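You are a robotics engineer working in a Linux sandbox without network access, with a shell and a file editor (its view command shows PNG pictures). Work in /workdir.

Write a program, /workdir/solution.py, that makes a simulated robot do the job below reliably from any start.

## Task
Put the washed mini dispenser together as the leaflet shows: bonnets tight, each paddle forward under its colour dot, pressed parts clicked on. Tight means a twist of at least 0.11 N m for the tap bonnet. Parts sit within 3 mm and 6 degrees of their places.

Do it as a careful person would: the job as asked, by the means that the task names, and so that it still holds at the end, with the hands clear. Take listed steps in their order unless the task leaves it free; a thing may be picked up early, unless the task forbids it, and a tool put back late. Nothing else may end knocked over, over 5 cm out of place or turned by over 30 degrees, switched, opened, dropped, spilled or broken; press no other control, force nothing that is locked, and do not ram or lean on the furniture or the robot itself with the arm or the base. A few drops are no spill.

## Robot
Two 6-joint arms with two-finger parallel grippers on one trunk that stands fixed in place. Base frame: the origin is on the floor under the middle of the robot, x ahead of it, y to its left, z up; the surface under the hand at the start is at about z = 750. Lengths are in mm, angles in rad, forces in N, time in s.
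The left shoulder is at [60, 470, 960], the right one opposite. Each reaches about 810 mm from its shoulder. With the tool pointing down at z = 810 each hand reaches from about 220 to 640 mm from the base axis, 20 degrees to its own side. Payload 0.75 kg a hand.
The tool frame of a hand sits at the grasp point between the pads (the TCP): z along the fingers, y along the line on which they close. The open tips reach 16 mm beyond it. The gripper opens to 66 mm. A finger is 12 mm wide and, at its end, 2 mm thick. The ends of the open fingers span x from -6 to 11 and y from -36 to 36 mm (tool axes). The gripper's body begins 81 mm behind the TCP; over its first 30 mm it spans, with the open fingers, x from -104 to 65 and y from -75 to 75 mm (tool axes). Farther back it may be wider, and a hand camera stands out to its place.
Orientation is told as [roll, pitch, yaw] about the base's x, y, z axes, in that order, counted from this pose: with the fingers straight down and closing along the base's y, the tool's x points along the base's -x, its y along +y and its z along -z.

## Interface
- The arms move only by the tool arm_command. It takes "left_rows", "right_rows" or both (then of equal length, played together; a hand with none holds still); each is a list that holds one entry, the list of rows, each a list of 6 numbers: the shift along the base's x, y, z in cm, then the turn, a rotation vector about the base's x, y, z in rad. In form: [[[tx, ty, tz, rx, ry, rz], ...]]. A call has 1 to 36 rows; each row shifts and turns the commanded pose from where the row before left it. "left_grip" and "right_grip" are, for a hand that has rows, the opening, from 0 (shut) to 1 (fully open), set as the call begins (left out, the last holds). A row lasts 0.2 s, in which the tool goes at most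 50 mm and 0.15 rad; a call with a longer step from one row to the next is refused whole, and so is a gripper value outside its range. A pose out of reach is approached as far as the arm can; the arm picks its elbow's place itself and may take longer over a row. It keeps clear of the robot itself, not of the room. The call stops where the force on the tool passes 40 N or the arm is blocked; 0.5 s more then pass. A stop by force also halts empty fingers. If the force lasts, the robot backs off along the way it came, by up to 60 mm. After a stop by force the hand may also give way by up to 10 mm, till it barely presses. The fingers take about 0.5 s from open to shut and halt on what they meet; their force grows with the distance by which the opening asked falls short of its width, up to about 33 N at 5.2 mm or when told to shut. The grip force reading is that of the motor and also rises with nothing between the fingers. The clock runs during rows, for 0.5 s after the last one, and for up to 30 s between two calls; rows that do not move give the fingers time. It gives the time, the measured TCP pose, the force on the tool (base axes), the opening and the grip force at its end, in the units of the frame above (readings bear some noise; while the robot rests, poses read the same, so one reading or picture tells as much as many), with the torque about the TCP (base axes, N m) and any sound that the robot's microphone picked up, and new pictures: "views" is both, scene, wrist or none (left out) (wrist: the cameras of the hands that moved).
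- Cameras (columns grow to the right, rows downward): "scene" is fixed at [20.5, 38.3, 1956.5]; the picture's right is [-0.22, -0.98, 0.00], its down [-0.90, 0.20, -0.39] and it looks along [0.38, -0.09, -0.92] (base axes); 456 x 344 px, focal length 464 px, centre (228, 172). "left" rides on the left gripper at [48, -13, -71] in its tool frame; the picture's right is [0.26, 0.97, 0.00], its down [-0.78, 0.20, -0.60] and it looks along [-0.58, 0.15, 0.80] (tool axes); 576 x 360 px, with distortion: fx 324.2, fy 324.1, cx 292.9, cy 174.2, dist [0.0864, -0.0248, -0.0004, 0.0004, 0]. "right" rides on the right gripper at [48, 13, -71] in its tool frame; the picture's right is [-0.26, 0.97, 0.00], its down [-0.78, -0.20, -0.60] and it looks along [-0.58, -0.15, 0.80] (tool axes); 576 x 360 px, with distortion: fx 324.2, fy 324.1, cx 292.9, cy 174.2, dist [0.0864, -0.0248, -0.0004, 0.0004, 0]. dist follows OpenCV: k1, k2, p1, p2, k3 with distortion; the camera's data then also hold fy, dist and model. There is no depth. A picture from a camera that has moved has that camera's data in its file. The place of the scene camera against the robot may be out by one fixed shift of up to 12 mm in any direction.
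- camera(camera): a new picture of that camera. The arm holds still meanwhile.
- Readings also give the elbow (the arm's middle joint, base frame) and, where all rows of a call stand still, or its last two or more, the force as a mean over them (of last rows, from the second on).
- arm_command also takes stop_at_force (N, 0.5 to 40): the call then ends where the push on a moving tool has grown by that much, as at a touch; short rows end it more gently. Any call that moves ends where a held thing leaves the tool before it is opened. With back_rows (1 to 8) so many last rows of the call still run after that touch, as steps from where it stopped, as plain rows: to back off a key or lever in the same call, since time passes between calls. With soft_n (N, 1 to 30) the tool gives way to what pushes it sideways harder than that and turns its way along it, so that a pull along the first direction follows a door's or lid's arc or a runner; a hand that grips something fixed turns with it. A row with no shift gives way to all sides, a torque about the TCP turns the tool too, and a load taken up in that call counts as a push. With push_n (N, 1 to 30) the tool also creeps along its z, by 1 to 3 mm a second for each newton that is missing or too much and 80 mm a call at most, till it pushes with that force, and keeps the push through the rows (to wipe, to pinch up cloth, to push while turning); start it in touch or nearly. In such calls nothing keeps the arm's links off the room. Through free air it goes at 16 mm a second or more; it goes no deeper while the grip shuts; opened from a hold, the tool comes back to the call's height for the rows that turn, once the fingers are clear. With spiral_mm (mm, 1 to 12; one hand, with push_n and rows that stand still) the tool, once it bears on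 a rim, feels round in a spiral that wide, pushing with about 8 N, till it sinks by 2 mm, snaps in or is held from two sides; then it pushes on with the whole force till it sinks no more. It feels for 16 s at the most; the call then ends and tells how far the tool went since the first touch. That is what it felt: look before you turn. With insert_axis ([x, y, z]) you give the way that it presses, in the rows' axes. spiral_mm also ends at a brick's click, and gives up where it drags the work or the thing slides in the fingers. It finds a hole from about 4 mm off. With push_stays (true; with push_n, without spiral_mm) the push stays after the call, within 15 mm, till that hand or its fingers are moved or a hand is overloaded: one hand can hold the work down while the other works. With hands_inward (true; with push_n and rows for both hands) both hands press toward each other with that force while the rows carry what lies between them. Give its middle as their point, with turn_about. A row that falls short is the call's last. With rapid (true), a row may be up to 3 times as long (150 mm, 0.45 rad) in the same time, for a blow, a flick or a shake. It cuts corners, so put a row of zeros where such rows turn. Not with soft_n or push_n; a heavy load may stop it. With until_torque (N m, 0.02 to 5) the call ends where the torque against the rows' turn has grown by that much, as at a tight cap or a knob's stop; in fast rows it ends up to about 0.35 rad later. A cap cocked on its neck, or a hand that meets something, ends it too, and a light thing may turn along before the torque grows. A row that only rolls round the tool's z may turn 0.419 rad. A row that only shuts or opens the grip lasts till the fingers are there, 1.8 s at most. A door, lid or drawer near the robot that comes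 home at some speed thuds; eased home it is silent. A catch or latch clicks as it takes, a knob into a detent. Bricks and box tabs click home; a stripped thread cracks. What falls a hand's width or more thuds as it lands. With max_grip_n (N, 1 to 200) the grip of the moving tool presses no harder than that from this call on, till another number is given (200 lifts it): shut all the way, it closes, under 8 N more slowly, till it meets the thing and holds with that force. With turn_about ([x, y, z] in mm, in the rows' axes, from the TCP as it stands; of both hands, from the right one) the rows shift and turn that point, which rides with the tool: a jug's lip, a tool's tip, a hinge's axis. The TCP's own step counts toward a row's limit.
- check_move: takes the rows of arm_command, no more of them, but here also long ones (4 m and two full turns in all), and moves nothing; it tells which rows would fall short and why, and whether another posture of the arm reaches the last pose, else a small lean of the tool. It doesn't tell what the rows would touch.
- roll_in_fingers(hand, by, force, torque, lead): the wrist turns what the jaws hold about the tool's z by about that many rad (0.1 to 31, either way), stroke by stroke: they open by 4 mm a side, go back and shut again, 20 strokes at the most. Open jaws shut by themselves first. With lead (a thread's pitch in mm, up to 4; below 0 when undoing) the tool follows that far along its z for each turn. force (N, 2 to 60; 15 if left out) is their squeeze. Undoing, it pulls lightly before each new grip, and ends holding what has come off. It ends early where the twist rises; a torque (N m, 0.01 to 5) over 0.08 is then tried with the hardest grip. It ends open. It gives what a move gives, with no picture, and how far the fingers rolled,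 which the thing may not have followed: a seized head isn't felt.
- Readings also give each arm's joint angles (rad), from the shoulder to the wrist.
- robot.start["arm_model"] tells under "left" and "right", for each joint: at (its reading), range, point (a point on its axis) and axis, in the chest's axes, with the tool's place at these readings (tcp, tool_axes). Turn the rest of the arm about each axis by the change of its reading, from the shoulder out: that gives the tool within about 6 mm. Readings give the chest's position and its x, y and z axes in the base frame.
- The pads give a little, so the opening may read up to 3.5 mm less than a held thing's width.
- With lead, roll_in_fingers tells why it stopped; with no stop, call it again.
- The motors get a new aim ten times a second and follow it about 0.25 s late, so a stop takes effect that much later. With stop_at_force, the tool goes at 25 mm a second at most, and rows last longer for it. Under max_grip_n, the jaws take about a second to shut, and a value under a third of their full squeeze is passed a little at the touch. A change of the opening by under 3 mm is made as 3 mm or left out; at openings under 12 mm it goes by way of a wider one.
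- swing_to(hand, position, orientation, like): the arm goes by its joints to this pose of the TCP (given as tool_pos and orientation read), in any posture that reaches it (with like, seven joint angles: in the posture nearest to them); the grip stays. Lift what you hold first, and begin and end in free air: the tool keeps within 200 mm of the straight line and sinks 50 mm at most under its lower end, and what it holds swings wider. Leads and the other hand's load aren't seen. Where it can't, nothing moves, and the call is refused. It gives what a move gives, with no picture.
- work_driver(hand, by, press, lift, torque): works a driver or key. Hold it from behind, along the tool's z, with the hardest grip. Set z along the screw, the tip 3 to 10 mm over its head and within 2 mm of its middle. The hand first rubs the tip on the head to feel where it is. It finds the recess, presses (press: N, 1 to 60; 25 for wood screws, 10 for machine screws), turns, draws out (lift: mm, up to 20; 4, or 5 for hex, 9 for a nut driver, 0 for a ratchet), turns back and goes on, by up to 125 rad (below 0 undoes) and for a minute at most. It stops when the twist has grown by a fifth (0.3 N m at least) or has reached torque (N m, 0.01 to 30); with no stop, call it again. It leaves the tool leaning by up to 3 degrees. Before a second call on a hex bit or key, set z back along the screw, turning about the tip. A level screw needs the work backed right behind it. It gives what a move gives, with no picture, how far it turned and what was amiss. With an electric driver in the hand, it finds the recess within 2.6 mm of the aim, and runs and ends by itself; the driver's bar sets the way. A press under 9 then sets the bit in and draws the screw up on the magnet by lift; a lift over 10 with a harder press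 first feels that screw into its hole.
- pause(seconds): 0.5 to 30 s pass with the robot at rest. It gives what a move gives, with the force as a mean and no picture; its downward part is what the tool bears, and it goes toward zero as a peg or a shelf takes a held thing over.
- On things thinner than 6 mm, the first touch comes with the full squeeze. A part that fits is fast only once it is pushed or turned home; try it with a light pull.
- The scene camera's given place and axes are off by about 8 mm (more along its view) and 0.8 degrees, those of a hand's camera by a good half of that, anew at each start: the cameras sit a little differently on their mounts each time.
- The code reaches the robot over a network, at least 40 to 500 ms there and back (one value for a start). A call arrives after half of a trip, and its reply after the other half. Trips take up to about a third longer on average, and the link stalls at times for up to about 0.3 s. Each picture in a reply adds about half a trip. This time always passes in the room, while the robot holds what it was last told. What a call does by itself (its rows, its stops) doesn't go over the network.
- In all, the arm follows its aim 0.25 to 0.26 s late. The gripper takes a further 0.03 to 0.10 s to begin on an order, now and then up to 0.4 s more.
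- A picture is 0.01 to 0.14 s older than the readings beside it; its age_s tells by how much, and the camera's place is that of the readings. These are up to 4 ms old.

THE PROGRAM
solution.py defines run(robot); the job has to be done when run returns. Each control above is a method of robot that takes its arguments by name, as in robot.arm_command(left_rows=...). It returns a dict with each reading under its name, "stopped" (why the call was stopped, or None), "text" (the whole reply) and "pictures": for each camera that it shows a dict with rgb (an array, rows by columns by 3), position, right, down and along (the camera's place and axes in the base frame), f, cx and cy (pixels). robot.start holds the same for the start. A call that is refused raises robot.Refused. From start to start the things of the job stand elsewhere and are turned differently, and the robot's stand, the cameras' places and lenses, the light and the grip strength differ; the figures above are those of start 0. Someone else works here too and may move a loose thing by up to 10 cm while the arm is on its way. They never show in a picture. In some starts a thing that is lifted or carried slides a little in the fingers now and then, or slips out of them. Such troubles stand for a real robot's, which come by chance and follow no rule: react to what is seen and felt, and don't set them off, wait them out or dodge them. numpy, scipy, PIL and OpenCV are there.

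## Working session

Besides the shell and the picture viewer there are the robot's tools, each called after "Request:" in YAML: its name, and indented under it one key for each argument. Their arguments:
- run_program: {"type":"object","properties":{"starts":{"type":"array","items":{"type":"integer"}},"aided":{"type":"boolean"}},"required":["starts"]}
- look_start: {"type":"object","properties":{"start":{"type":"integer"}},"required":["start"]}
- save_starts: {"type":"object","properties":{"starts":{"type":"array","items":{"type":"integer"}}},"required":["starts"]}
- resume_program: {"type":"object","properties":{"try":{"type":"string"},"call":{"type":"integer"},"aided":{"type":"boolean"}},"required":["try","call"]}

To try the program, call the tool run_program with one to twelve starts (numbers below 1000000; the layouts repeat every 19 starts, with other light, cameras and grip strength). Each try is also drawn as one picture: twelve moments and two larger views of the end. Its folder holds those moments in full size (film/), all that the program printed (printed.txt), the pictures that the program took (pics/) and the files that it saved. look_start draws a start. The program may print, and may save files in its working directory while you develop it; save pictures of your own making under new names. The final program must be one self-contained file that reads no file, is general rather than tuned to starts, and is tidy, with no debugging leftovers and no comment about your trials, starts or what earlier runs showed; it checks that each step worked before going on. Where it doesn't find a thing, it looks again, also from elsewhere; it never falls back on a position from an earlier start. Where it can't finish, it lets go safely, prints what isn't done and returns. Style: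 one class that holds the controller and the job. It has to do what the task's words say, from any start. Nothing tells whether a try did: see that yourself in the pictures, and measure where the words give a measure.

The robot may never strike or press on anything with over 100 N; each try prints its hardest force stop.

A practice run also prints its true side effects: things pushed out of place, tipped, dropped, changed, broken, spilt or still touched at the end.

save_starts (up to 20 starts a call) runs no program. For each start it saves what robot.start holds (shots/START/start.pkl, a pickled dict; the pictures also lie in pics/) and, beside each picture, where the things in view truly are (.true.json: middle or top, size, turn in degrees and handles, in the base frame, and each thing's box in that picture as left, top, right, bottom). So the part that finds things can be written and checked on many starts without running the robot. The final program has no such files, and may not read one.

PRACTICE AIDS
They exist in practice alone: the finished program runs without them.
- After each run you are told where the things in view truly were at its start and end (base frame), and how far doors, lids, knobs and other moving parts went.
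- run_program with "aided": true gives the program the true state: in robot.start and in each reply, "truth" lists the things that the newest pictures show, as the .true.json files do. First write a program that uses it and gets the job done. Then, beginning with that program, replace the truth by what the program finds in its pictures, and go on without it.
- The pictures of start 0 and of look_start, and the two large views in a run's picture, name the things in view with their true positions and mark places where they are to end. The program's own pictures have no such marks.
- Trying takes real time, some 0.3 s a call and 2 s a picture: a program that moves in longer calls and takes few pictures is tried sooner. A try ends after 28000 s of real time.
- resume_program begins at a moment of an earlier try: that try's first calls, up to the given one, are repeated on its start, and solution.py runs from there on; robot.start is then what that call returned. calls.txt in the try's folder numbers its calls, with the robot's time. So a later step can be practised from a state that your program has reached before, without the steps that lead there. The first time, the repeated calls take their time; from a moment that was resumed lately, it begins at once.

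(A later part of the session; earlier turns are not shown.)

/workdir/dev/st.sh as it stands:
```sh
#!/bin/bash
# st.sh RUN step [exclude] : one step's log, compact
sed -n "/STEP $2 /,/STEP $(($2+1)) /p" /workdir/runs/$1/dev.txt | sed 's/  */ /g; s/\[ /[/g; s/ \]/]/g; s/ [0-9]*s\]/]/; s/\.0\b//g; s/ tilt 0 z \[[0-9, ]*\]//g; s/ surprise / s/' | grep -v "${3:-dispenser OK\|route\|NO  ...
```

```bash
cd /workdir && for x in "034_start126 8" "036_start141 8" "034_start122 8"; do set -- $x; dev/st.sh $1 $2 "route\|NO None\|spot \|plan \|spin" | cut -c1-200 | sed 's/F \[[^]]*\] w [0-9.]* q3 [0-9.]* lag \[[^]]*\]//; s/Tz [-0-9.]* //' | head -42; done
```

```text
[348] STEP 8 spring
[350] pic 85 right spring OK share 0.91 n 58 s1.7 step [0.09 -1.04 -0.41 -0.73 -0.08 -0.61]
[354] at grasp [0.42 0.24 1.63 -0.13 0.78 -0.13]
[355] width 13.2 9.8
[357] pic 86 right spring OK share 0.91 n 46 s2.8 step [-0.25 -0.24 -1.16 -2.6 -0.11 -1.78]
[357] pic 86 right spring OK share 0.95 n 42 s2.4 step [-0.12 0.02 -1.33 -4.21 1. 0.02]
[357] pic 86 right spring OK share 0.91 n 43 s1.5 step [-0.09 0.11 -1.64 -4.47 1.39 0.2]
[359] pic 87 right dispenser OK share 0.96 n 72 s1.6 step [0.98 0.08 0.2 -0.08 -0.04 0.15]
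[359] pic 87 right spring OK share 0.87 n 45 s1.1 step [-0.07 -0. -0.01 -0.61 0.14 -0.2]
[359] pic 87 right spring OK share 0.84 n 44 s1.8 step [0.01 0.13 -0.69 0.65 0.26 0.98]
[359] pic 87 right spring OK share 0.85 n 47 s1.6 step [0.89 0.13 2.62 -3.8 0.39 1.55]
[359] seen  part [-0.5 -0.12 60.97 -2.3 -2.08 0.13] <[444, 32, 984] yaw 156 tilt 3 z [975, 994]> 
[362] pic 88 right dispenser OK share 0.98 n 63 s1.4 step [-0.41 -0.25 0.33 0.06 -0.08 0.02]
[362] pic 88 right spring OK share 0.78 n 45 s0.5 step [-0.03 0.02 -0.02 -0.06 0.06 -0.21]
[362] pic 88 right spring OK share 0.85 n 46 s1.2 step [-0.01 -0.4 0.9 -0.57 0.14 -0.2]
[362] pic 88 right spring OK share 0.98 n 43 s1.7 step [0.05 0.93 -2.02 -2.9 0.18 -0.46]
[362] seen  part [-1.39 -1.23 44.81 -3.27 -1.85 -0.06] <[444, 33, 966] yaw 156 tilt 3 z [956, 975]> 
[364] pic 89 right dispenser OK share 0.96 n 71 s1.1 step [0.68 0.15 0.13 -0.03 0.04 0.05]
[364] pic 89 right spring OK share 0.98 n 43 s0.6 step [0.02 0.04 -0.15 -0.07 0.07 -0.15]
[364] seen  part [-0.04 0.23 61.97 -1.63 -1.9 -0.06] <[446, 34, 983] yaw 156 tilt 5 z [974, 993]> 
[367] pic 90 right dispenser OK share 0.92 n 60 s1.8 step [-0.34 -0.59 -0.82 0.02 -0.01 -0.03]
[367] pic 90 right spring OK share 0.96 n 45 s0.3 step [-0.02 -0.01 -0.07 -0.01 0.07 -0.06]
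[367] seen  part [0.69 0.1 39.23 -0.1 -0.09 -0.06] <[446, 34, 961] yaw 155 tilt 6 z [951, 971]> 
[372] settled  part [0.97 -0.16 39.19 -0.18 -0.02 -0.07] <[446, 34, 961] yaw 155 tilt 6 z [950, 971]> 
[373] lower 8 0 0  part [-0.51 1.91 35.17 0.2 -0.1 0.03] <[445, 35, 956] yaw 155 tilt 7 z [946, 966]> 
[374] lower 8 0 0  part [0.53 1.01 33.79 -0.04 0.24 0.03] <[446, 34, 955] yaw 155 tilt 7 z [945, 965]> 
[375] lower 8 2.5 0  part [0.5 0.97 31.61 0.03 0.32 0.01] <[446, 34, 953] yaw 155 tilt 7 z [942, 963]> 
[376] lower 8 2.5 0  part [0.16 0.6 27.64 0.33 0.6 -0.09] <[446, 34, 950] yaw 154 tilt 16 z [939, 961]> 
[377] lower 8 2.5 0  part [0.38 0.87 26.54 0.34 0.6 -0.1] <[446, 34, 949] yaw 153 tilt 22 z [937, 961]> 
[378] lower 8 5 0  part [-0.11 0.54 20.48 0.63 0.88 -0.12] <[446, 34, 947] yaw 151 tilt 41 z [934, 959]> 
[379] lower 8 5 0  part [0.71 1.49 17.92 0.56 0.79 -0.15] <[446, 34, 945] yaw 149 tilt 50 z [932, 958]> 
[380] lower 8 5 0  part [0.38 1.09 11.16 0.96 1.28 -0.15] <[448, 35, 949] yaw 151 tilt 33 z [937, 962]> 
[381] lower 8 5 0  part [-0.75 -0.25 1.77 1.65 2.12 -0.14] <[443, 30, 945] yaw 117 tilt 9 z [935, 955]> 
[385] pic 91 right dispenser OK share 0.90 n 112 s2.8 step [0.62 1.39 -0.3 -0.07 0.04 -0.02]
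[385] pic 91 right dispenser OK share 0.90 n 112 s2.7 step [0.62 1.39 -0.27 -0.07 0.05 -0.03]
[385] pic 91 right dispenser OK share 0.94 n 112 s2.7 step [0.63 1.37 -0.25 -0.06 0.06 -0.03]
[385] pic 91 right spring OK share 0.91 n 57 s2 step [0.16 -0.15 -2.34 -0.01 0.18 0.33]
[385] pic 91 right spring OK share 0.89 n 57 s2 step [0.34 0.43 -3.51 -0.58 0.34 0.38]
[385] pic 91 right spring OK share 0.92 n 59 s1.1 step [0.54 1.29 -5.19 -1.31 0.26 -0.06]
[385] misfit spring [-1.73 -0.69 0.92 0.19 -0.31 -0.14] False <[443, 32, 923] yaw 112> <[534, -16, 870] yaw -89>
[385] CHECKPOINT done 8 spring 385
[385] STEP 9 spring
[375] STEP 8 spring
[375] take right spring 3.4 lean 34 here 1.9 there 3.3 q [0.97 0.68 1.02 -0. 0.81 0.04]
[377] pic 107 right spring OK share 0.77 n 52 s3 step [0.54 -1.87 -0.49 0.32 -0.09 -0.18]
[377] pic 107 right spring OK share 0.82 n 51 s2 step [-0.08 -1.67 -4.46 -0.18 -0.02 -0.14]
[377] pic 107 right spring OK share 0.81 n 52 s1 step [0.19 -1.29 -3.34 -0.38 -0.1 -0.42]
[377] pic 107 right bonnet OK share 1.00 n 113 s2.6 step [0.44 -0.93 -1.13 0.14 -0.03 -0.17]
[377] pic 107 right red paddle OK share 0.95 n 79 s1.5 step [0.03 -0.37 -0.02 0.01 0.01 -0.19]
[377] pic 107 right blue paddle OK share 0.91 n 67 s1.1 step [-0.16 -0.16 0.16 -0.01 -0.11 -0.09]
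[381] at grasp [-0.02 0.55 -1.41 -0.08 -0.15 -0.22]
[382] width 13.5 9.9
[384] pic 108 right spring OK share 0.65 n 57 s2.2 step [1.07 0.31 0.86 -1.13 -0.06 -0.6]
[384] pic 108 right spring OK share 0.71 n 52 s2.3 step [1.13 1.08 1.64 -4.24 1.3 2.2]
[384] pic 108 right spring OK share 0.76 n 59 s2.3 step [0.9 -1.91 -1.98 13.05 -0.89 -0.23]
[386] pic 109 right dispenser OK share 1.00 n 44 s1.2 step [-0.08 0.57 0.14 -0.05 -0.03 0.04]
[386] pic 109 right spring OK share 0.60 n 57 s1.2 step [-0.06 0.16 0.15 -0.44 0.08 -0.07]
[386] pic 109 right spring OK share 0.63 n 57 s1.5 step [-0.02 0.93 -0.95 3.32 -0.9 -0.83]
[386] pic 109 right spring OK share 0.78 n 58 s2.3 step [-1.39 -0.6 -1.34 13.68 -4.29 -5.94]
[386] seen  part [1.07 -1.73 61.26 2.94 12.54 0.12] <[437, 69, 985] yaw 52 tilt 1 z [976, 994]> 
[388] pic 110 right dispenser OK share 1.00 n 112 s1.4 step [0.96 0.15 -0.03 -0.01 -0.02 0.03]
[388] pic 110 right spring OK share 0.70 n 57 s0.8 step [-0.03 0.04 0.02 -0.75 -0.97 -0.31]
[388] pic 110 right spring OK share 0.76 n 58 s2.8 step [0.06 -0.23 2.47 -7.13 -0.22 0.27]
[388] pic 110 right spring OK share 0.69 n 59 s2.1 step [0.54 -0.6 4.74 -9.78 4.75 2.79]
[388] seen  part [-1.39 -0.26 60.68 -0.91 -2.09 -0.13] <[435, 67, 984] yaw 11 tilt 15 z [973, 995]> 
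[391] pic 111 right dispenser OK share 0.96 n 105 s2.6 step [-1.55 0.01 0.15 0. -0.09 -0.05]
[391] pic 111 right spring OK share 0.68 n 57 s0.7 step [-0.03 -0.03 0.05 -0.54 -0.53 -0.1]
[391] pic 111 right spring OK share 0.71 n 58 s0.7 step [-0.07 0.03 0.12 -1.29 -0.18 -0.25]
[391] pic 111 right spring OK share 0.78 n 58 s1.2 step [0.15 -0.39 2.95 -6.89 0.09 0.36]
[391] seen  part [-1. 1.55 42.18 -0.65 -0.81 -0.13] <[435, 69, 966] yaw 12 tilt 14 z [955, 977]> 
[393] settled  part [-0.39 0.22 39.7 -0.78 0. -0.07] <[435, 68, 963] yaw 13 tilt 14 z [952, 974]> 
[394] lower 8 0 0  part [-0. 0.52 35.64 -0.95 0.28 0.16] <[436, 68, 959] yaw 13 tilt 13 z [948, 969]> 
[395] lower 8 0 0  part [0.16 0.39 33.18 -1.01 0.67 -0.04] <[436, 68, 957] yaw 13 tilt 13 z [946, 967]> 
[396] lower 8 0 0  part [0.21 1.36 32.26 -1.03 0.63 0.11] <[436, 69, 955] yaw 13 tilt 13 z [944, 966]> 
[397] lower 8 2.5 0  part [0.6 0.57 28.94 -1.17 1.16 -0.13] <[436, 68, 953] yaw 14 tilt 5 z [943, 963]> 
[398] lower 8 2.5 0  part [1.22 0.89 27.71 -1.27 1.06 0.08] <[436, 68, 952] yaw 13 tilt 3 z [943, 961]> 
[399] lower 8 5 0  part [-2.81 1.44 18.55 -1.06 1.94 -0.05] <[433, 69, 947] yaw -2 tilt 39 z [935, 960]> 
[400] lower 8 5 0  part [1.66 0.43 16.02 -1.08 1.98 -0.08] <[437, 67, 946] yaw -5 tilt 47 z [934, 958]> 
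[401] lower 8 5 0  part [0.01 0.16 6.13 -1.04 3.03 -0.03] <[438, 68, 946] yaw -6 tilt 48 z [934, 958]> 
[405] pic 112 right dispenser OK share 0.94 n 150 s2.3 step [0.83 1. 0.16 -0.1 -0.06 0.04]
[405] pic 112 right spring NO share 0.08 n 26 s2.2 step [2.68 -0.37 -0.15 -0.02 -0.06 -0.3]
[405] pic 112 right spring NO share 0.67 n 36 s4.8 step [-9.05 0.05 -1.92 -0.42 0.23 0.64]
[405] pic 112 right spring NO share 0.67 n 48 s3 step [-12.61 2.03 -5.62 -4.87 1.19 0.53]
[407] pic 113 right dispenser OK share 0.96 n 168 s1.3 step [-0.42 0.79 0.09 -0.01 0.07 -0.12]
[363] STEP 8 spring
[365] pic 93 right spring OK share 0.78 n 51 s2.1 step [0.54 -0.86 -1.11 0.26 -0.1 -0.19]
[365] pic 93 right spring OK share 0.85 n 48 s1.8 step [0.55 -1.65 -4.05 -0.14 0.07 0.12]
[365] pic 93 right spring OK share 0.88 n 48 s0.7 step [0.56 -1.57 -4.29 -0.11 0.06 0.12]
[365] pic 93 right spring OK share 0.83 n 66 s1.2 step [0.19 -0.41 -0.25 0.24 0.04 0.3]
[365] pic 93 right bonnet OK share 0.97 n 118 s1.3 step [0.33 -0.01 -0.37 0.08 0.06 0.]
[365] pic 93 right red paddle OK share 0.92 n 74 s0.4 step [0.05 0.01 0.03 -0.1 0.02 0.09]
[365] pic 93 right blue paddle OK share 0.95 n 63 s1.3 step [0.53 -0.82 0.4 -0.39 0.31 0.84]
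[369] at grasp [0.91 0.48 0.6 0.15 -0.41 -0.32]
[370] width 13.1 8.7
[372] pic 94 right spring OK share 0.83 n 46 s0.9 step [0.14 -0.67 -0.27 0.07 -0.28 -0.25]
[372] pic 94 right spring OK share 0.80 n 46 s0.8 step [0.13 -0.71 -0.12 0.19 -0.5 -0.6]
[372] pic 94 right spring OK share 0.80 n 45 s2 step [0.24 -0.87 4.39 -2.49 0.16 -0.42]
[375] pic 95 right dispenser OK share 0.88 n 43 s1.1 step [-0.1 0.37 0.03 -0.05 -0.01 0.06]
[375] pic 95 right dispenser OK share 0.93 n 44 s1 step [-0.09 0.31 0.09 -0.07 -0.08 0.09]
[375] pic 95 right dispenser OK share 0.93 n 44 s1 step [-0.06 0.31 -0.01 -0.08 -0.13 0.11]
[375] pic 95 right spring OK share 0.72 n 46 s2.2 step [-0.24 -0.54 0.16 0.12 -0.32 -0.54]
[375] pic 95 right spring OK share 0.78 n 45 s1.6 step [-0.42 -0.52 -0.78 4.03 -0.99 -1.25]
[375] pic 95 right spring OK share 0.91 n 45 s1.3 step [-0.53 -0.71 -2.24 11.94 -2.46 -1.61]
[375] seen  part [-1.29 -2.37 59.54 5.05 8.36 -0.12] <[431, 54, 983] yaw 42 tilt 3 z [974, 992]> 
[378] pic 96 right dispenser OK share 0.84 n 31 s2 step [0.74 -1.06 -0.58 0.04 0.03 0.06]
[378] pic 96 right dispenser OK share 0.84 n 32 s1.3 step [0.97 -0.68 -1.74 -0. -0.02 0.04]
[378] pic 96 right dispenser OK share 0.91 n 32 s0.9 step [1.3 -0.35 -3.05 -0.09 -0.42 0.06]
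[378] pic 96 right spring OK share 0.78 n 45 s0.7 step [0.02 -0.05 0.06 -0.43 -0.37 -0.09]
[378] pic 96 right spring OK share 0.82 n 45 s0.5 step [0.05 -0.07 0.24 -0.76 -0.31 -0.09]
[378] pic 96 right spring OK share 0.83 n 46 s0.4 step [0.06 -0.12 0.36 -0.62 -0.16 -0.24]
[378] seen  part [0.21 -0.19 42.14 -0.82 -0.7 -0.12] <[431, 54, 965] yaw 41 tilt 13 z [955, 976]> 
[378] settled  part [0.21 -0.19 42.14 -0.82 -0.7 -0.12] <[431, 54, 965] yaw 41 tilt 13 z [955, 976]> 
[379] lower 8 0 0  part [0.76 -0.56 35.95 -0.65 -0.11 0.16] <[431, 54, 960] yaw 41 tilt 13 z [949, 970]> 
[380] lower 8 0 0  part [0.73 0.33 32.86 -0.52 -0.13 -0.14] <[432, 55, 957] yaw 41 tilt 13 z [946, 967]> 
[381] lower 8 0 0  part [1.13 0.99 33.35 -0.61 -0.28 -0.15] <[432, 55, 956] yaw 41 tilt 13 z [946, 967]> 
[382] lower 8 2.5 0  part [0.01 0.79 24.96 0.26 0.52 -0.17] <[431, 55, 948] yaw 41 tilt 10 z [937, 958]> 
[383] lower 8 2.5 0  part [0.46 -1.04 11.26 0.58 1.96 -0.15] <[431, 54, 935] yaw 41 tilt 6 z [925, 945]> 
[384] lower 8 2.5 0  part [-1.38 -0.71 1.44 1.55 2.22 0.14] <[429, 54, 926] yaw 41 tilt 6 z [916, 936]> 
[388] pic 97 right dispenser OK share 0.86 n 56 s1.1 step [-0.14 0.53 -0.23 0. -0.08 0.]
[388] pic 97 right dispenser OK share 0.84 n 57 s0.8 step [-0.23 0.42 0.22 -0.01 -0.19 0.03]
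[388] pic 97 right dispenser OK share 0.83 n 59 s1.5 step [-0.25 0.99 0.88 -0.06 -0.06 0.01]
[388] pic 97 right spring OK share 0.86 n 44 s0.9 step [-0.27 0.38 -0.93 -0.22 0.06 0.04]
[388] pic 97 right spring OK share 0.93 n 44 s0.8 step [-0.21 0.61 -1.23 -0.53 0.11 0.06]
[388] pic 97 right spring OK share 0.87 n 46 s0.9 step [-0.32 0.47 -1.54 3.41 -0.68 -0.35]
[388] misfit spring [-1.44 -0.92 0.41 -0.11 -0.2 -0.08] False <[430, 55, 923] yaw 42> <[518, 2, 870] yaw -93>
[388] CHECKPOINT done 8 spring 388
```

```bash
cd /workdir && wc -l src/*.py && cat src/a_geo.py src/b_mod.py
```

```text
  174 src/a_geo.py
  173 src/b_mod.py
  168 src/c_vis.py
  184 src/d_est.py
  255 src/e_mov.py
  186 src/f_fnd.py
  235 src/g_hnd.py
  296 src/h_job.py
 1671 total
"""Puts the washed mini dispenser together as its leaflet shows.

Lengths are in mm, angles in rad, forces in N. A pose is a 4 x 4 matrix; a step between two poses is a shift
and a rotation vector. The hand cameras match the outlines of simple models of all things. One Kalman filter
holds where the things are, how they sit in the fingers, and how far the arms and cameras are from their readings.
"""
from itertools import product
from types import SimpleNamespace as Record

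import cv2
import numpy as np
from numpy.linalg import inv, norm
from scipy.sparse.csgraph import dijkstra
from scipy.spatial import cKDTree
from scipy.spatial.transform import Rotation

DEG = np.pi / 180
UP = np.array([0.0, 0.0, 1.0])
TABLE = 750.0
TRAY_FLOOR = 754.0


# ---------------------------------------------------------------- poses and kinematics

SHOULDER = {"left": np.array([60.0, 470.0, 960.0]), "right": np.array([60.0, -470.0, 960.0])}
UPPER_ARM, ELBOW_SET, FOREARM, HAND = np.hypot(60, 300), np.arctan2(60, 300), 300.0, 200.0
JOINT_LOW = np.array([-2.9, -1.7, 0.42, -2.9, 0.3, -2.95])
JOINT_HIGH = np.array([2.9, 1.17, 2.9, 2.9, 2.15, 2.95])
WORK_LOW, WORK_HIGH = np.array([[-2.8, -1.6, 0.53, -0.95, 0.42, -2.6], [2.8, 1.15, 2.8, 0.95, 2.13, 2.6]])  # for fine work
BENT = 0.65  # an elbow that is bent less than this is too near to its stretched posture for free moves
SLIP = np.array([2.5, 3.5, 5, 3, 3.5, 3.5]) * 1e-3  # how unevenly each joint follows its command
AIM_DOUBT = np.array([2, 2, 2, 0.006, 0.006, 0.004])
FINE = [1, 0, 4]  # the three joints that shift the tool by a few centimetres most evenly
STIFFNESS = np.array([145, 235, 300, 80, 150, 60]) * 1e3  # N mm for each rad


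def frame(position=(0, 0, 0), turn=(0, 0, 0)):
    pose = np.eye(4)
    pose[:3, :3], pose[:3, 3] = cv2.Rodrigues(np.array(turn, float))[0], position
    return pose


def spun(angle):
    return frame(turn=(0, 0, angle))


def raised(pose, height):
    return frame((0, 0, height)) @ pose


def nudged(pose, step):
    """The pose shifted, and turned about its own origin."""
    result = frame(pose[:3, 3] + step[:3], step[3:])
    result[:3, :3] = result[:3, :3] @ pose[:3, :3]
    return result


def step_to(start, end):
    return np.r_[end[:3, 3] - start[:3, 3], Rotation.from_matrix(end[:3, :3] @ start[:3, :3].T).as_rotvec()]


def carried(pose, points):
    return np.asarray(points, float) @ pose[..., :3, :3].swapaxes(-1, -2) + (
        pose[:3, 3] if pose.ndim == 2 else pose[:, None, :3, 3])


def unit(vectors):
    return vectors / (norm(vectors, axis=-1, keepdims=True) + 1e-12)


def heading(vector):
    return np.arctan2(vector[1], vector[0])


def slopes(function, at, step=1e-5):
    """Jacobian by differences."""
    value = function(at)
    return np.stack([(function(at + change) - value) / step for change in np.eye(len(at)) * step], -1)


def forward(joints):
    """Tool poses and elbows, from the shoulder, for one row of joint angles or many."""
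    q = np.atleast_2d(joints)
    elbow = Rotation.from_euler("ZY", np.c_[q[:, 0], q[:, 1] + ELBOW_SET]).apply(UPPER_ARM * UP)
    forearm = Rotation.from_euler("ZY", np.c_[q[:, 0], q[:, 1] + q[:, 2]])
    tool = np.tile(np.eye(4), (len(q), 1, 1))
    tool[:, :3, :3] = (forearm * Rotation.from_euler("ZYZ", q[:, 3:])).as_matrix()
    tool[:, :3, 3] = elbow + forearm.apply(FOREARM * UP) + HAND * tool[:, :3, 2]
    return (tool, elbow) if np.ndim(joints) == 2 else (tool[0], elbow[0])


def inverse(tools):
    """Joint angles, elbow up, for one tool pose or many; a stretched arm where they are out of reach."""
    tool = np.reshape(tools, (-1, 4, 4))
    x, y, z = (tool[:, :3, 3] - HAND * tool[:, :3, 2]).T
    bend = np.arccos(np.clip((x * x + y * y + z * z - UPPER_ARM ** 2 - FOREARM ** 2) / (2 * UPPER_ARM * FOREARM), -1, 1))
    lean = np.arctan2(np.hypot(x, y), z) - np.arctan2(FOREARM * np.sin(bend), UPPER_ARM + FOREARM * np.cos(bend))
    forearm = Rotation.from_euler("ZY", np.c_[np.arctan2(y, x), lean + bend]).as_matrix()
    w = forearm.swapaxes(1, 2) @ tool[:, :3, :3]
    q = np.c_[np.arctan2(y, x), lean - ELBOW_SET, bend + ELBOW_SET, np.arctan2(w[:, 1, 2], w[:, 0, 2]),
              np.arccos(np.clip(w[:, 2, 2], -1, 1)), np.arctan2(w[:, 2, 1], -w[:, 2, 0])]
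    return q if np.ndim(tools) == 3 else q[0]


def command(joints, trend=0.0):
    """The command that brings the joints to these angles against their weight and, turning that way, their friction."""
    fore = FOREARM * np.sin(joints[1] + joints[2])
    reach = UPPER_ARM * np.sin(joints[1] + ELBOW_SET) + fore
    sag = [0, 0.057 * reach - 3, 0.02 * fore, 0, 10 * np.sin(joints[1] + joints[2] + joints[4]), 0]
    return joints + (trend * np.array([2.6, 4.4 + 0.033 * reach, 7.8, 2.2, 3.5, 2.2]) - sag) / 1000


def tool_axes(azimuth, lean):
    """Fingers down, but leaning so that they point a little toward the azimuth; the camera trails behind."""
    return spun(azimuth) @ frame(turn=(0, np.pi - lean, 0))


# ---------------------------------------------------------------- models

def ring(radius, z, long=0.0, wide=0.0, sides=32):
    """A level circle, or a rectangle with round corners whose straight parts span +-long and +-wide."""
    angle = (np.arange(sides) + 0.5) * 2 * np.pi / sides
    c, s = np.cos(angle), np.sin(angle)
    radius = max(radius, 0.02) * (1 + (np.pi / sides) ** 2 / 3)
    return np.c_[radius * c + long * np.sign(c), radius * s + wide * np.sign(s), np.full(sides, float(z))]


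def loft(rings, pose=np.eye(4), marks=None, contour=True):
    """The skin over a run of rings: from the bottom outward, up the outside, and in again at the top.

    marks numbers the rings that show as edges (by default, those where the skin bends sharply); contour tells
    whether the solid's outline shows, too.
    """
    here = carried(pose, rings)
    along = np.roll(here, -1, 1)
    normal = unit(np.cross(along[1:] - here[:-1], here[1:] - along[:-1]))
    faces = np.concatenate([np.stack([here[:-1], along[:-1], along[1:]], 2),
                            np.stack([here[:-1], along[1:], here[1:]], 2)]).reshape(-1, 3, 3)
    rounds = np.stack([here[1:-1], along[1:-1], normal[1:], normal[:-1]], 2)
    seams = np.stack([here[:-1], here[1:], np.roll(normal, 1, 1), normal], 2)
    edges = np.concatenate([rounds, seams]).reshape(-1, 4, 3)
    sharp = (edges[:, 2] * edges[:, 3]).sum(1) < 0.8
    if marks is not None:
        sharp = np.isin(np.arange(len(edges)) // here.shape[1] + 1, marks)
    keep = (sharp | contour) & (norm(edges[:, 1] - edges[:, 0], axis=1) > 0.05)
    area = norm(np.cross(faces[:, 1] - faces[:, 0], faces[:, 2] - faces[:, 0]), axis=1)
    return Record(faces=faces[area > 0.1], edges=edges[keep], sharp=sharp[keep])


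def lathe(profile, at=(0, 0, 0), turn=(0, 0, 0), sides=32, **shown):
    """A solid of revolution, or a rounded box, from the arguments of its rings."""
    return loft([ring(*row, sides=sides) for row in profile], frame(at, turn), **shown)


def block(low, high, **shown):
    (x, y, z), middle = np.subtract(high, low) / 2, np.add(high, low) / 2
    return lathe([(0, -z), (0, -z, x, y), (0, z, x, y), (0, z)], middle, sides=4, **shown)


def surface(faces, spacing):
    """Points all over these triangles, about this far apart."""
    area = norm(np.cross(faces[:, 1] - faces[:, 0], faces[:, 2] - faces[:, 0]), axis=1) / 2
    random, count = np.random.default_rng(0), int(8 * area.sum() / spacing ** 2)
    points = np.einsum("ni,nij->nj", random.dirichlet([1, 1, 1], count),
                       faces[random.choice(len(faces), count, p=area / area.sum())])
    points = np.vstack([faces.reshape(-1, 3), points])
    return points[np.unique(np.round(points / spacing), axis=0, return_index=True)[1]]


def model(*solids, spacing=3.0):
    shape = Record(**{key: np.concatenate([vars(solid)[key] for solid in solids]) for key in vars(solids[0])})
    shape.points = surface(shape.faces, spacing)
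    shape.low, shape.high = shape.points.min(0), shape.points.max(0)
    return shape


def finger(width, side, grown=0.0):
    """One finger in the tool's frame, with the jaws this far apart."""
    tip = np.array([[-1, 0, 15.7], [8.8, 0, 15.7], [8.8, 2.1, 15.7], [-1, 2.1, 15.7]])
    root = np.array([[-29, 7.6, -62], [20, 7.6, -62], [24.5, 35.5, -62], [-29, 35.5, -62]])
    back = root - [0, 0, 19]
    rings = np.array([np.tile(back.mean(0), (4, 1)), back, root, tip, np.tile(tip.mean(0), (4, 1))])
    rings = (rings + grown * np.array([[-1, -1, 1], [1, -1, 1], [1, 1, 1], [-1, 1, 1]]) + [0, width / 2, 0]) * [1, side, 1]
    return loft(rings[:, ::side])


def finger_edges(width):
    """The edges of the fingers that stand out against the room, as a model."""
    lines = np.array([[[-1.5, 0.14, 14.3], [-17, 4.36, -28.6]], [[0.5, 0, 15.7], [7.3, 0, 15.7]],
                      [[9.1, 2.7, 14.3], [14.9, 15.1, -14.6]]]) + [0, width / 2, 0]
    lines = np.concatenate([lines, lines * [1, -1, 1]])
    edges = np.concatenate([lines, np.tile([0.0, 0.0, -1.0], (6, 2, 1))], 1)
    return Record(faces=np.zeros((0, 3, 3)), edges=edges, sharp=np.ones(6, bool))


FACING = (0, -np.pi / 2, 0)  # turns a solid's axis toward the front of the dispenser
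TANK = np.array([39.5, 0.0, 229.0])
PEG = np.array([39.5, 0.0, 164.5])
BOSS = np.array([99.0, -75.7, 238.8])
TAPS = {"red": np.array([-90.8, 48.15, 167.9]), "blue": np.array([-90.8, -48.15, 167.9])}
DOTS = {colour: np.array([-45.0, tap[1], 206.2]) for colour, tap in TAPS.items()}
SLAT = 10.93  # from one slat of the grille to the next
UNSEEN = {"marks": (), "contour": False}


def line(start, end, normal):
    """A lone edge that shows from one side."""
    return Record(faces=np.zeros((0, 3, 3)), edges=np.array([[start, end, normal, normal]], float), sharp=np.ones(1, bool))


def dispenser_model():
    """Its origin is on the table under its middle; x runs from its front to its back."""
    solids = [
        lathe([(0, 0), (24, 0, 60, 76), (24, 223, 60, 76), (17, 229, 61, 76), (61.8, 229), (61.8, 160), (54, 152),
               (6.2, 152), (6.2, PEG[2]), (0, PEG[2])], TANK * [1, 1, 0], sides=64, marks=(4,), contour=False),
        lathe([(0, -9), (4.4, -9), (4.4, 0), (0, 0)], BOSS, **UNSEEN),
        block((-125.5, -83, 0), (-44, 83, 7), **UNSEEN), block((-60, -86, 0), (-44, 86, 30), **UNSEEN),
        line((-44.6, -69, 183.3), (-44.6, 69, 183.3), (-1, 0, 0))]
    for tap, dot in zip(TAPS.values(), DOTS.values()):
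        side = np.sign(tap[1])
        solids += [
            lathe([(0, -52), (4.5, -52), (6, -39), (13.1, -35), (13.1, 0), (9.6, 0), (9.6, -18), (0, -18)], tap,
                  marks=(5,), contour=False),
            lathe([(13.12, -32), (13.12, -19.2), (13.12, -1)], tap, marks=(1,)),
            line((-44.6, side * 70.45, 120), (-44.6, side * 70.45, 182), (-1, 0, 0)),
            lathe([(0, 0), (15, 0), (15, 3), (9, 3), (9, 36), (0, 36)], (-44, tap[1], 142), FACING, **UNSEEN),
            lathe([(0, -0.3), (6.95, -0.3), (6.95, 0), (0, 0)], dot, FACING, marks=(2,), contour=False),
            block((-123, side * 79.7 - 3, 0), (-60, side * 79.7 + 3, 16), **UNSEEN)]
    return model(*solids, spacing=4.0)


def surroundings_model():
    """Room to keep out of, behind the trays: the leaflet and the wall, from where the dispenser first stands."""
    leaning = [[(115, y, 0), (300, y, 0), (300, y, 280), (285, y, 280)] for y in (-120, -620)]
    return model(loft(np.array(leaning), **UNSEEN), block((235, -120, 0), (245, 620, 450), **UNSEEN), spacing=12.0)


def paddle_model():
    """The hub stands on the origin and the blade slopes down along -x."""
    half = np.array([(-8.3, 7.0), (-24.7, 13.8), (-41.7, 13.7), (-46, 10.6), (-47.9, 6.3)])
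    rim = np.r_[half, half[::-1] * [1, -1]]
    top = np.c_[rim, 20.05 + 0.347 * rim[:, 0]]
    low = top - 3 * UP
    blade = loft(np.array([np.tile(low.mean(0), (10, 1)), low, top, np.tile(top.mean(0), (10, 1))]), marks=(2,), contour=False)
    return model(lathe([(0, 0.2), (8.9, 0.2), (8.9, 17.35), (6.5, 19.9), (0, 19.9)], marks=(3,)), blade, spacing=2.0)


def kind(shape, tint, probes, hold, width, turns=0, floor=0.0, squash=1.0, grain=1e-4):
    """A kind of part.

    tint is its colour, as the logs of red and blue over green; probes are points where that and its grain show.
    hold is the point that the fingertips pinch, and width how thick the part is there. turns tells how many times it looks the
    same in a full turn (0 for round ones), floor how high it lies over a tray, and squash how a grip flattens it.
    """
    edges = shape.edges * ([[1, squash, 1]] * 2 + [[squash, 1, squash]] * 2)
    pinched = Record(**{**vars(shape), "faces": shape.faces * [1, squash, 1], "edges": edges})
    return Record(shape=shape, pinched=pinched, tint=np.array(tint), probes=np.array(probes, float), hold=np.array(hold, float),
                  width=width, turns=turns, floor=floor, grain=grain)


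def upright(*heights):
    return [(0, 0, z) for z in heights]


KINDS = {
    "baffle": kind(
        model(lathe([(0, 17.4), (47.6, 17.4), (47.6, 19.8), (9, 19.8), (9, 34), (8, 35), (0, 35)], sides=48, marks=(3, 5)),
              lathe([(0, 0), (43, 0), (43, 17.4), (0, 17.4)], **UNSEEN)),
        (-0.5, 0.42), ring(36, 20, sides=8), (0, 0, 28.5), 18.0, floor=-1.0),
    "collar": kind(
        model(lathe([(0, 0.5), (32.5, 0.5), (58, 30), (58, 39.6), (77.8, 39.6), (77.8, 41.9), (74.6, 47.1), (59.8, 47.9),
                     (56.2, 44.3), (55.3, 31), (30.9, 4.2), (9.8, 4.2), (9.8, 21.2), (0, 21.2)], sides=48, marks=(7, 9, 10, 12))),
        (0, 0), np.r_[ring(67, 47, sides=8), upright(21)], (0, 0, 15), 19.6),
    "spike": kind(
        model(lathe([(0, 0.5), (13.5, 0.5), (13.5, 15.9), (12.2, 16.9), (8.55, 16.9), (8.55, 27), (7.45, 33), (4.8, 37.5),
                     (2.5, 39), (0, 39)], marks=(2, 3, 4)), spacing=2.0),
        (0.04, -0.15), upright(8, 15, 22, 30), (0, 0, 24), 17.1),
    "filter": kind(
        model(lathe([(0, 0.2), (10, 0.2), (10, 18.5), (8.5, 19.6), (6.55, 19.9), (0, 19.9)], marks=(4,)), spacing=2.0),
        (-0.52, -0.46), ring(8, 3, sides=6), (0, 0, 14), 20.0),
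    "pan": kind(
        model(lathe([(0, 1), (6, 1, 21.4, 67.6), (7.5, 3, 21.4, 67.6), (7.5, 23.6, 21.4, 67.6), (4.75, 23.6, 21.4, 67.6),
                     (4.75, 4, 21.4, 67.6), (0, 4)], sides=16, marks=(4,)),
              *[line((-23, side * 65.5, 18.5), (23, side * 65.5, 18.5), (0, -side, 0.1)) for side in (1, -1)]),
        (0, 0), ring(0, 15, 14, 58, sides=4).tolist() + upright(15), (27.5, 0, 15), 2.8, turns=2),
    "grille": kind(
        model(block((-20.2, -3.94, 0.75), (20.2, 3.94, 13.2), marks=(2,)),
              *[block((x - 1.85, -69.9, 0.45), (x + 1.85, 69.9, 3.55), marks=()) for x in (-22.35, 22.35)],
              *[block((-21.5, y - 3.11, 0.75), (21.5, y + 3.11, 3.42), marks=())
                for y in np.outer([-1, 1], 12.26 + SLAT * np.arange(6)).flat]),
        (-0.03, 0.05), ring(0, 3, 22, 50, sides=4).tolist() + upright(10), (-14, 0, 10), 7.4, turns=2, floor=8.0),
    "plunger": kind(
        model(lathe([(0, 1), (8.1, 1), (8.9, 2), (8.9, 13.5), (8.1, 14.3), (3, 14.3), (3, 51.3), (2.3, 52), (0, 52)], marks=(5,)),
              spacing=2.0),
        (0.11, -0.42), upright(2, 4, 6), (0, 0, 42), 6.0, squash=0.7),
    "spring": kind(
        model(lathe([(0, 1.3), (6.05, 1.3), (6.05, 16.7), (4.7, 16.7), (4.7, 2), (0, 2)], marks=()), spacing=2.0),
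        (-0.07, -0.02), np.r_[ring(4, 4, sides=4), ring(4, 13, sides=4)], (0, 0, 13), 13.0, grain=0.09),
    "bonnet": kind(
        model(lathe([(0, 0.4), (16.5, 0.4), (16.5, 24.7), (15.3, 26), (3.8, 26), (3.8, 10), (0, 10)], marks=(2, 4)), spacing=2.0),
        (0, 0), np.r_[ring(10, 26, sides=4), upright(5)], (0, 0, 17), 33.0),
    "red paddle": kind(paddle_model(), (0.8, 0.09), [(0, 0, 15), (-20, 0, 13), (-40, 7, 7), (-40, -7, 7)], (0, 0, 13.5), 17.8, 1),
    "blue paddle": kind(paddle_model(), (-0.36, 0.52), [(0, 0, 15), (-20, 0, 13), (-40, 7, 7), (-40, -7, 7)], (0, 0, 13.5), 17.8, 1),
}


PINCH = np.array([3.5, 0.0, 13.0])  # where the fingertips meet a part, in the tool's frame
HUB = np.array([3.0, 0.0, 13.0])  # the same for a part that they turn
HEEL, TOE = np.array([7.0, 0.0, 15.7]), np.array([-1.0, 0.0, 15.7])  # where shut, leaning fingers press down and ahead
THREAD, PITCH = 6.0, 2.0  # how far a bonnet goes down its thread, and how far in a turn
STROKE_STEP = 8 * DEG
TIGHT = 0.14  # N m; the twist of a tight bonnet, with a margin
ASKEW = 4.5 * DEG  # how far a fitted part may be turned from its seat
PUSHES = (6, 13, 18, 22, 26, 30)
SQUEEZE = {"spring": 8, "bonnet": 26}
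PLAY = {"pan": 5 * np.eye(6)[0], "red paddle": 0.3 * np.eye(6)[5], "blue paddle": 0.3 * np.eye(6)[5]}  # how a touch may shift them
LEANS = np.array([0, 8, 15, 21, 25, 28, 31, 34, 38, 45]) * DEG


# Views of the dispenser (spot, distance, slope, swing), and spots round it where its parts lie
VIEWS = {"right": [((-30, 0, 200), 250, 55, 15), ((-70, 0, 170), 220, 30, -45), ((-70, 0, 170), 220, 45, 15),
                   ((-70, 0, 150), 230, 60, -30)],
         "left": [((-30, 0, 200), 280, 40, 0), ((-70, 0, 170), 240, 30, 35), ((-70, 0, 170), 250, 50, -10)]}
OVERVIEWS = [((-80, 0, 90), 270, 35, -20), ((-10, 0, 200), 260, 55, 10)]
SPOTS = {"right": [(20, -290, 10), (-110, -260, 10), (-110, -380, 10), (-170, -260, 10), (-110, -220, 10), (50, -380, 10),
                   (50, -220, 10), (-30, -260, 10), (10, -380, 10), (-170, -60, 0), (-170, 50, 0), (-60, -480, 0)],
         "left": [(-100, 270, 10), (-60, 390, 10), (50, 420, 10), (50, 270, 10), (-130, 400, 10), (-30, 260, 10),
                  (-140, 340, 10), (50, 220, 10), (120, 330, 10), (-30, 500, 0), (-30, 180, 0), (-180, 200, 0)]}
TRAYS = model(block((-200, 143, 0), (110, 450, 12)), block((-205, -440, 0), (105, -128, 12)), spacing=6.0).points
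TANK_REACH = 640.0  # how far from its shoulder the hand can work down in the tank


def opening(part):
    """How wide the fingers go down round a part."""
    return max(part.kind.width + 15, 24)


def hand_points(width):
    """Points on the fingers and on the rest of the hand, in the tool's frame."""
    fingers = FINGER_POINTS + [0, width / 2, 0]
    return np.vstack([fingers, fingers * [1, -1, 1], PALM_POINTS])


FINGER_POINTS = np.vstack([surface(finger(0, 1).faces, 7.0), [p for p in surface(finger(0, 1).faces, 3.0) if p[2] > -8]])
PALM_POINTS = model(block((-20, -75, -108), (28, 75, -81)), block((-104, -25, -140), (-20, 25, -84)),
                    block((-35, -28, -215), (25, 28, -108)), spacing=10.0).points
CAMERA_POINTS = model(block((-8, -8, -17), (8, 8, 0)), spacing=6.0).points
```

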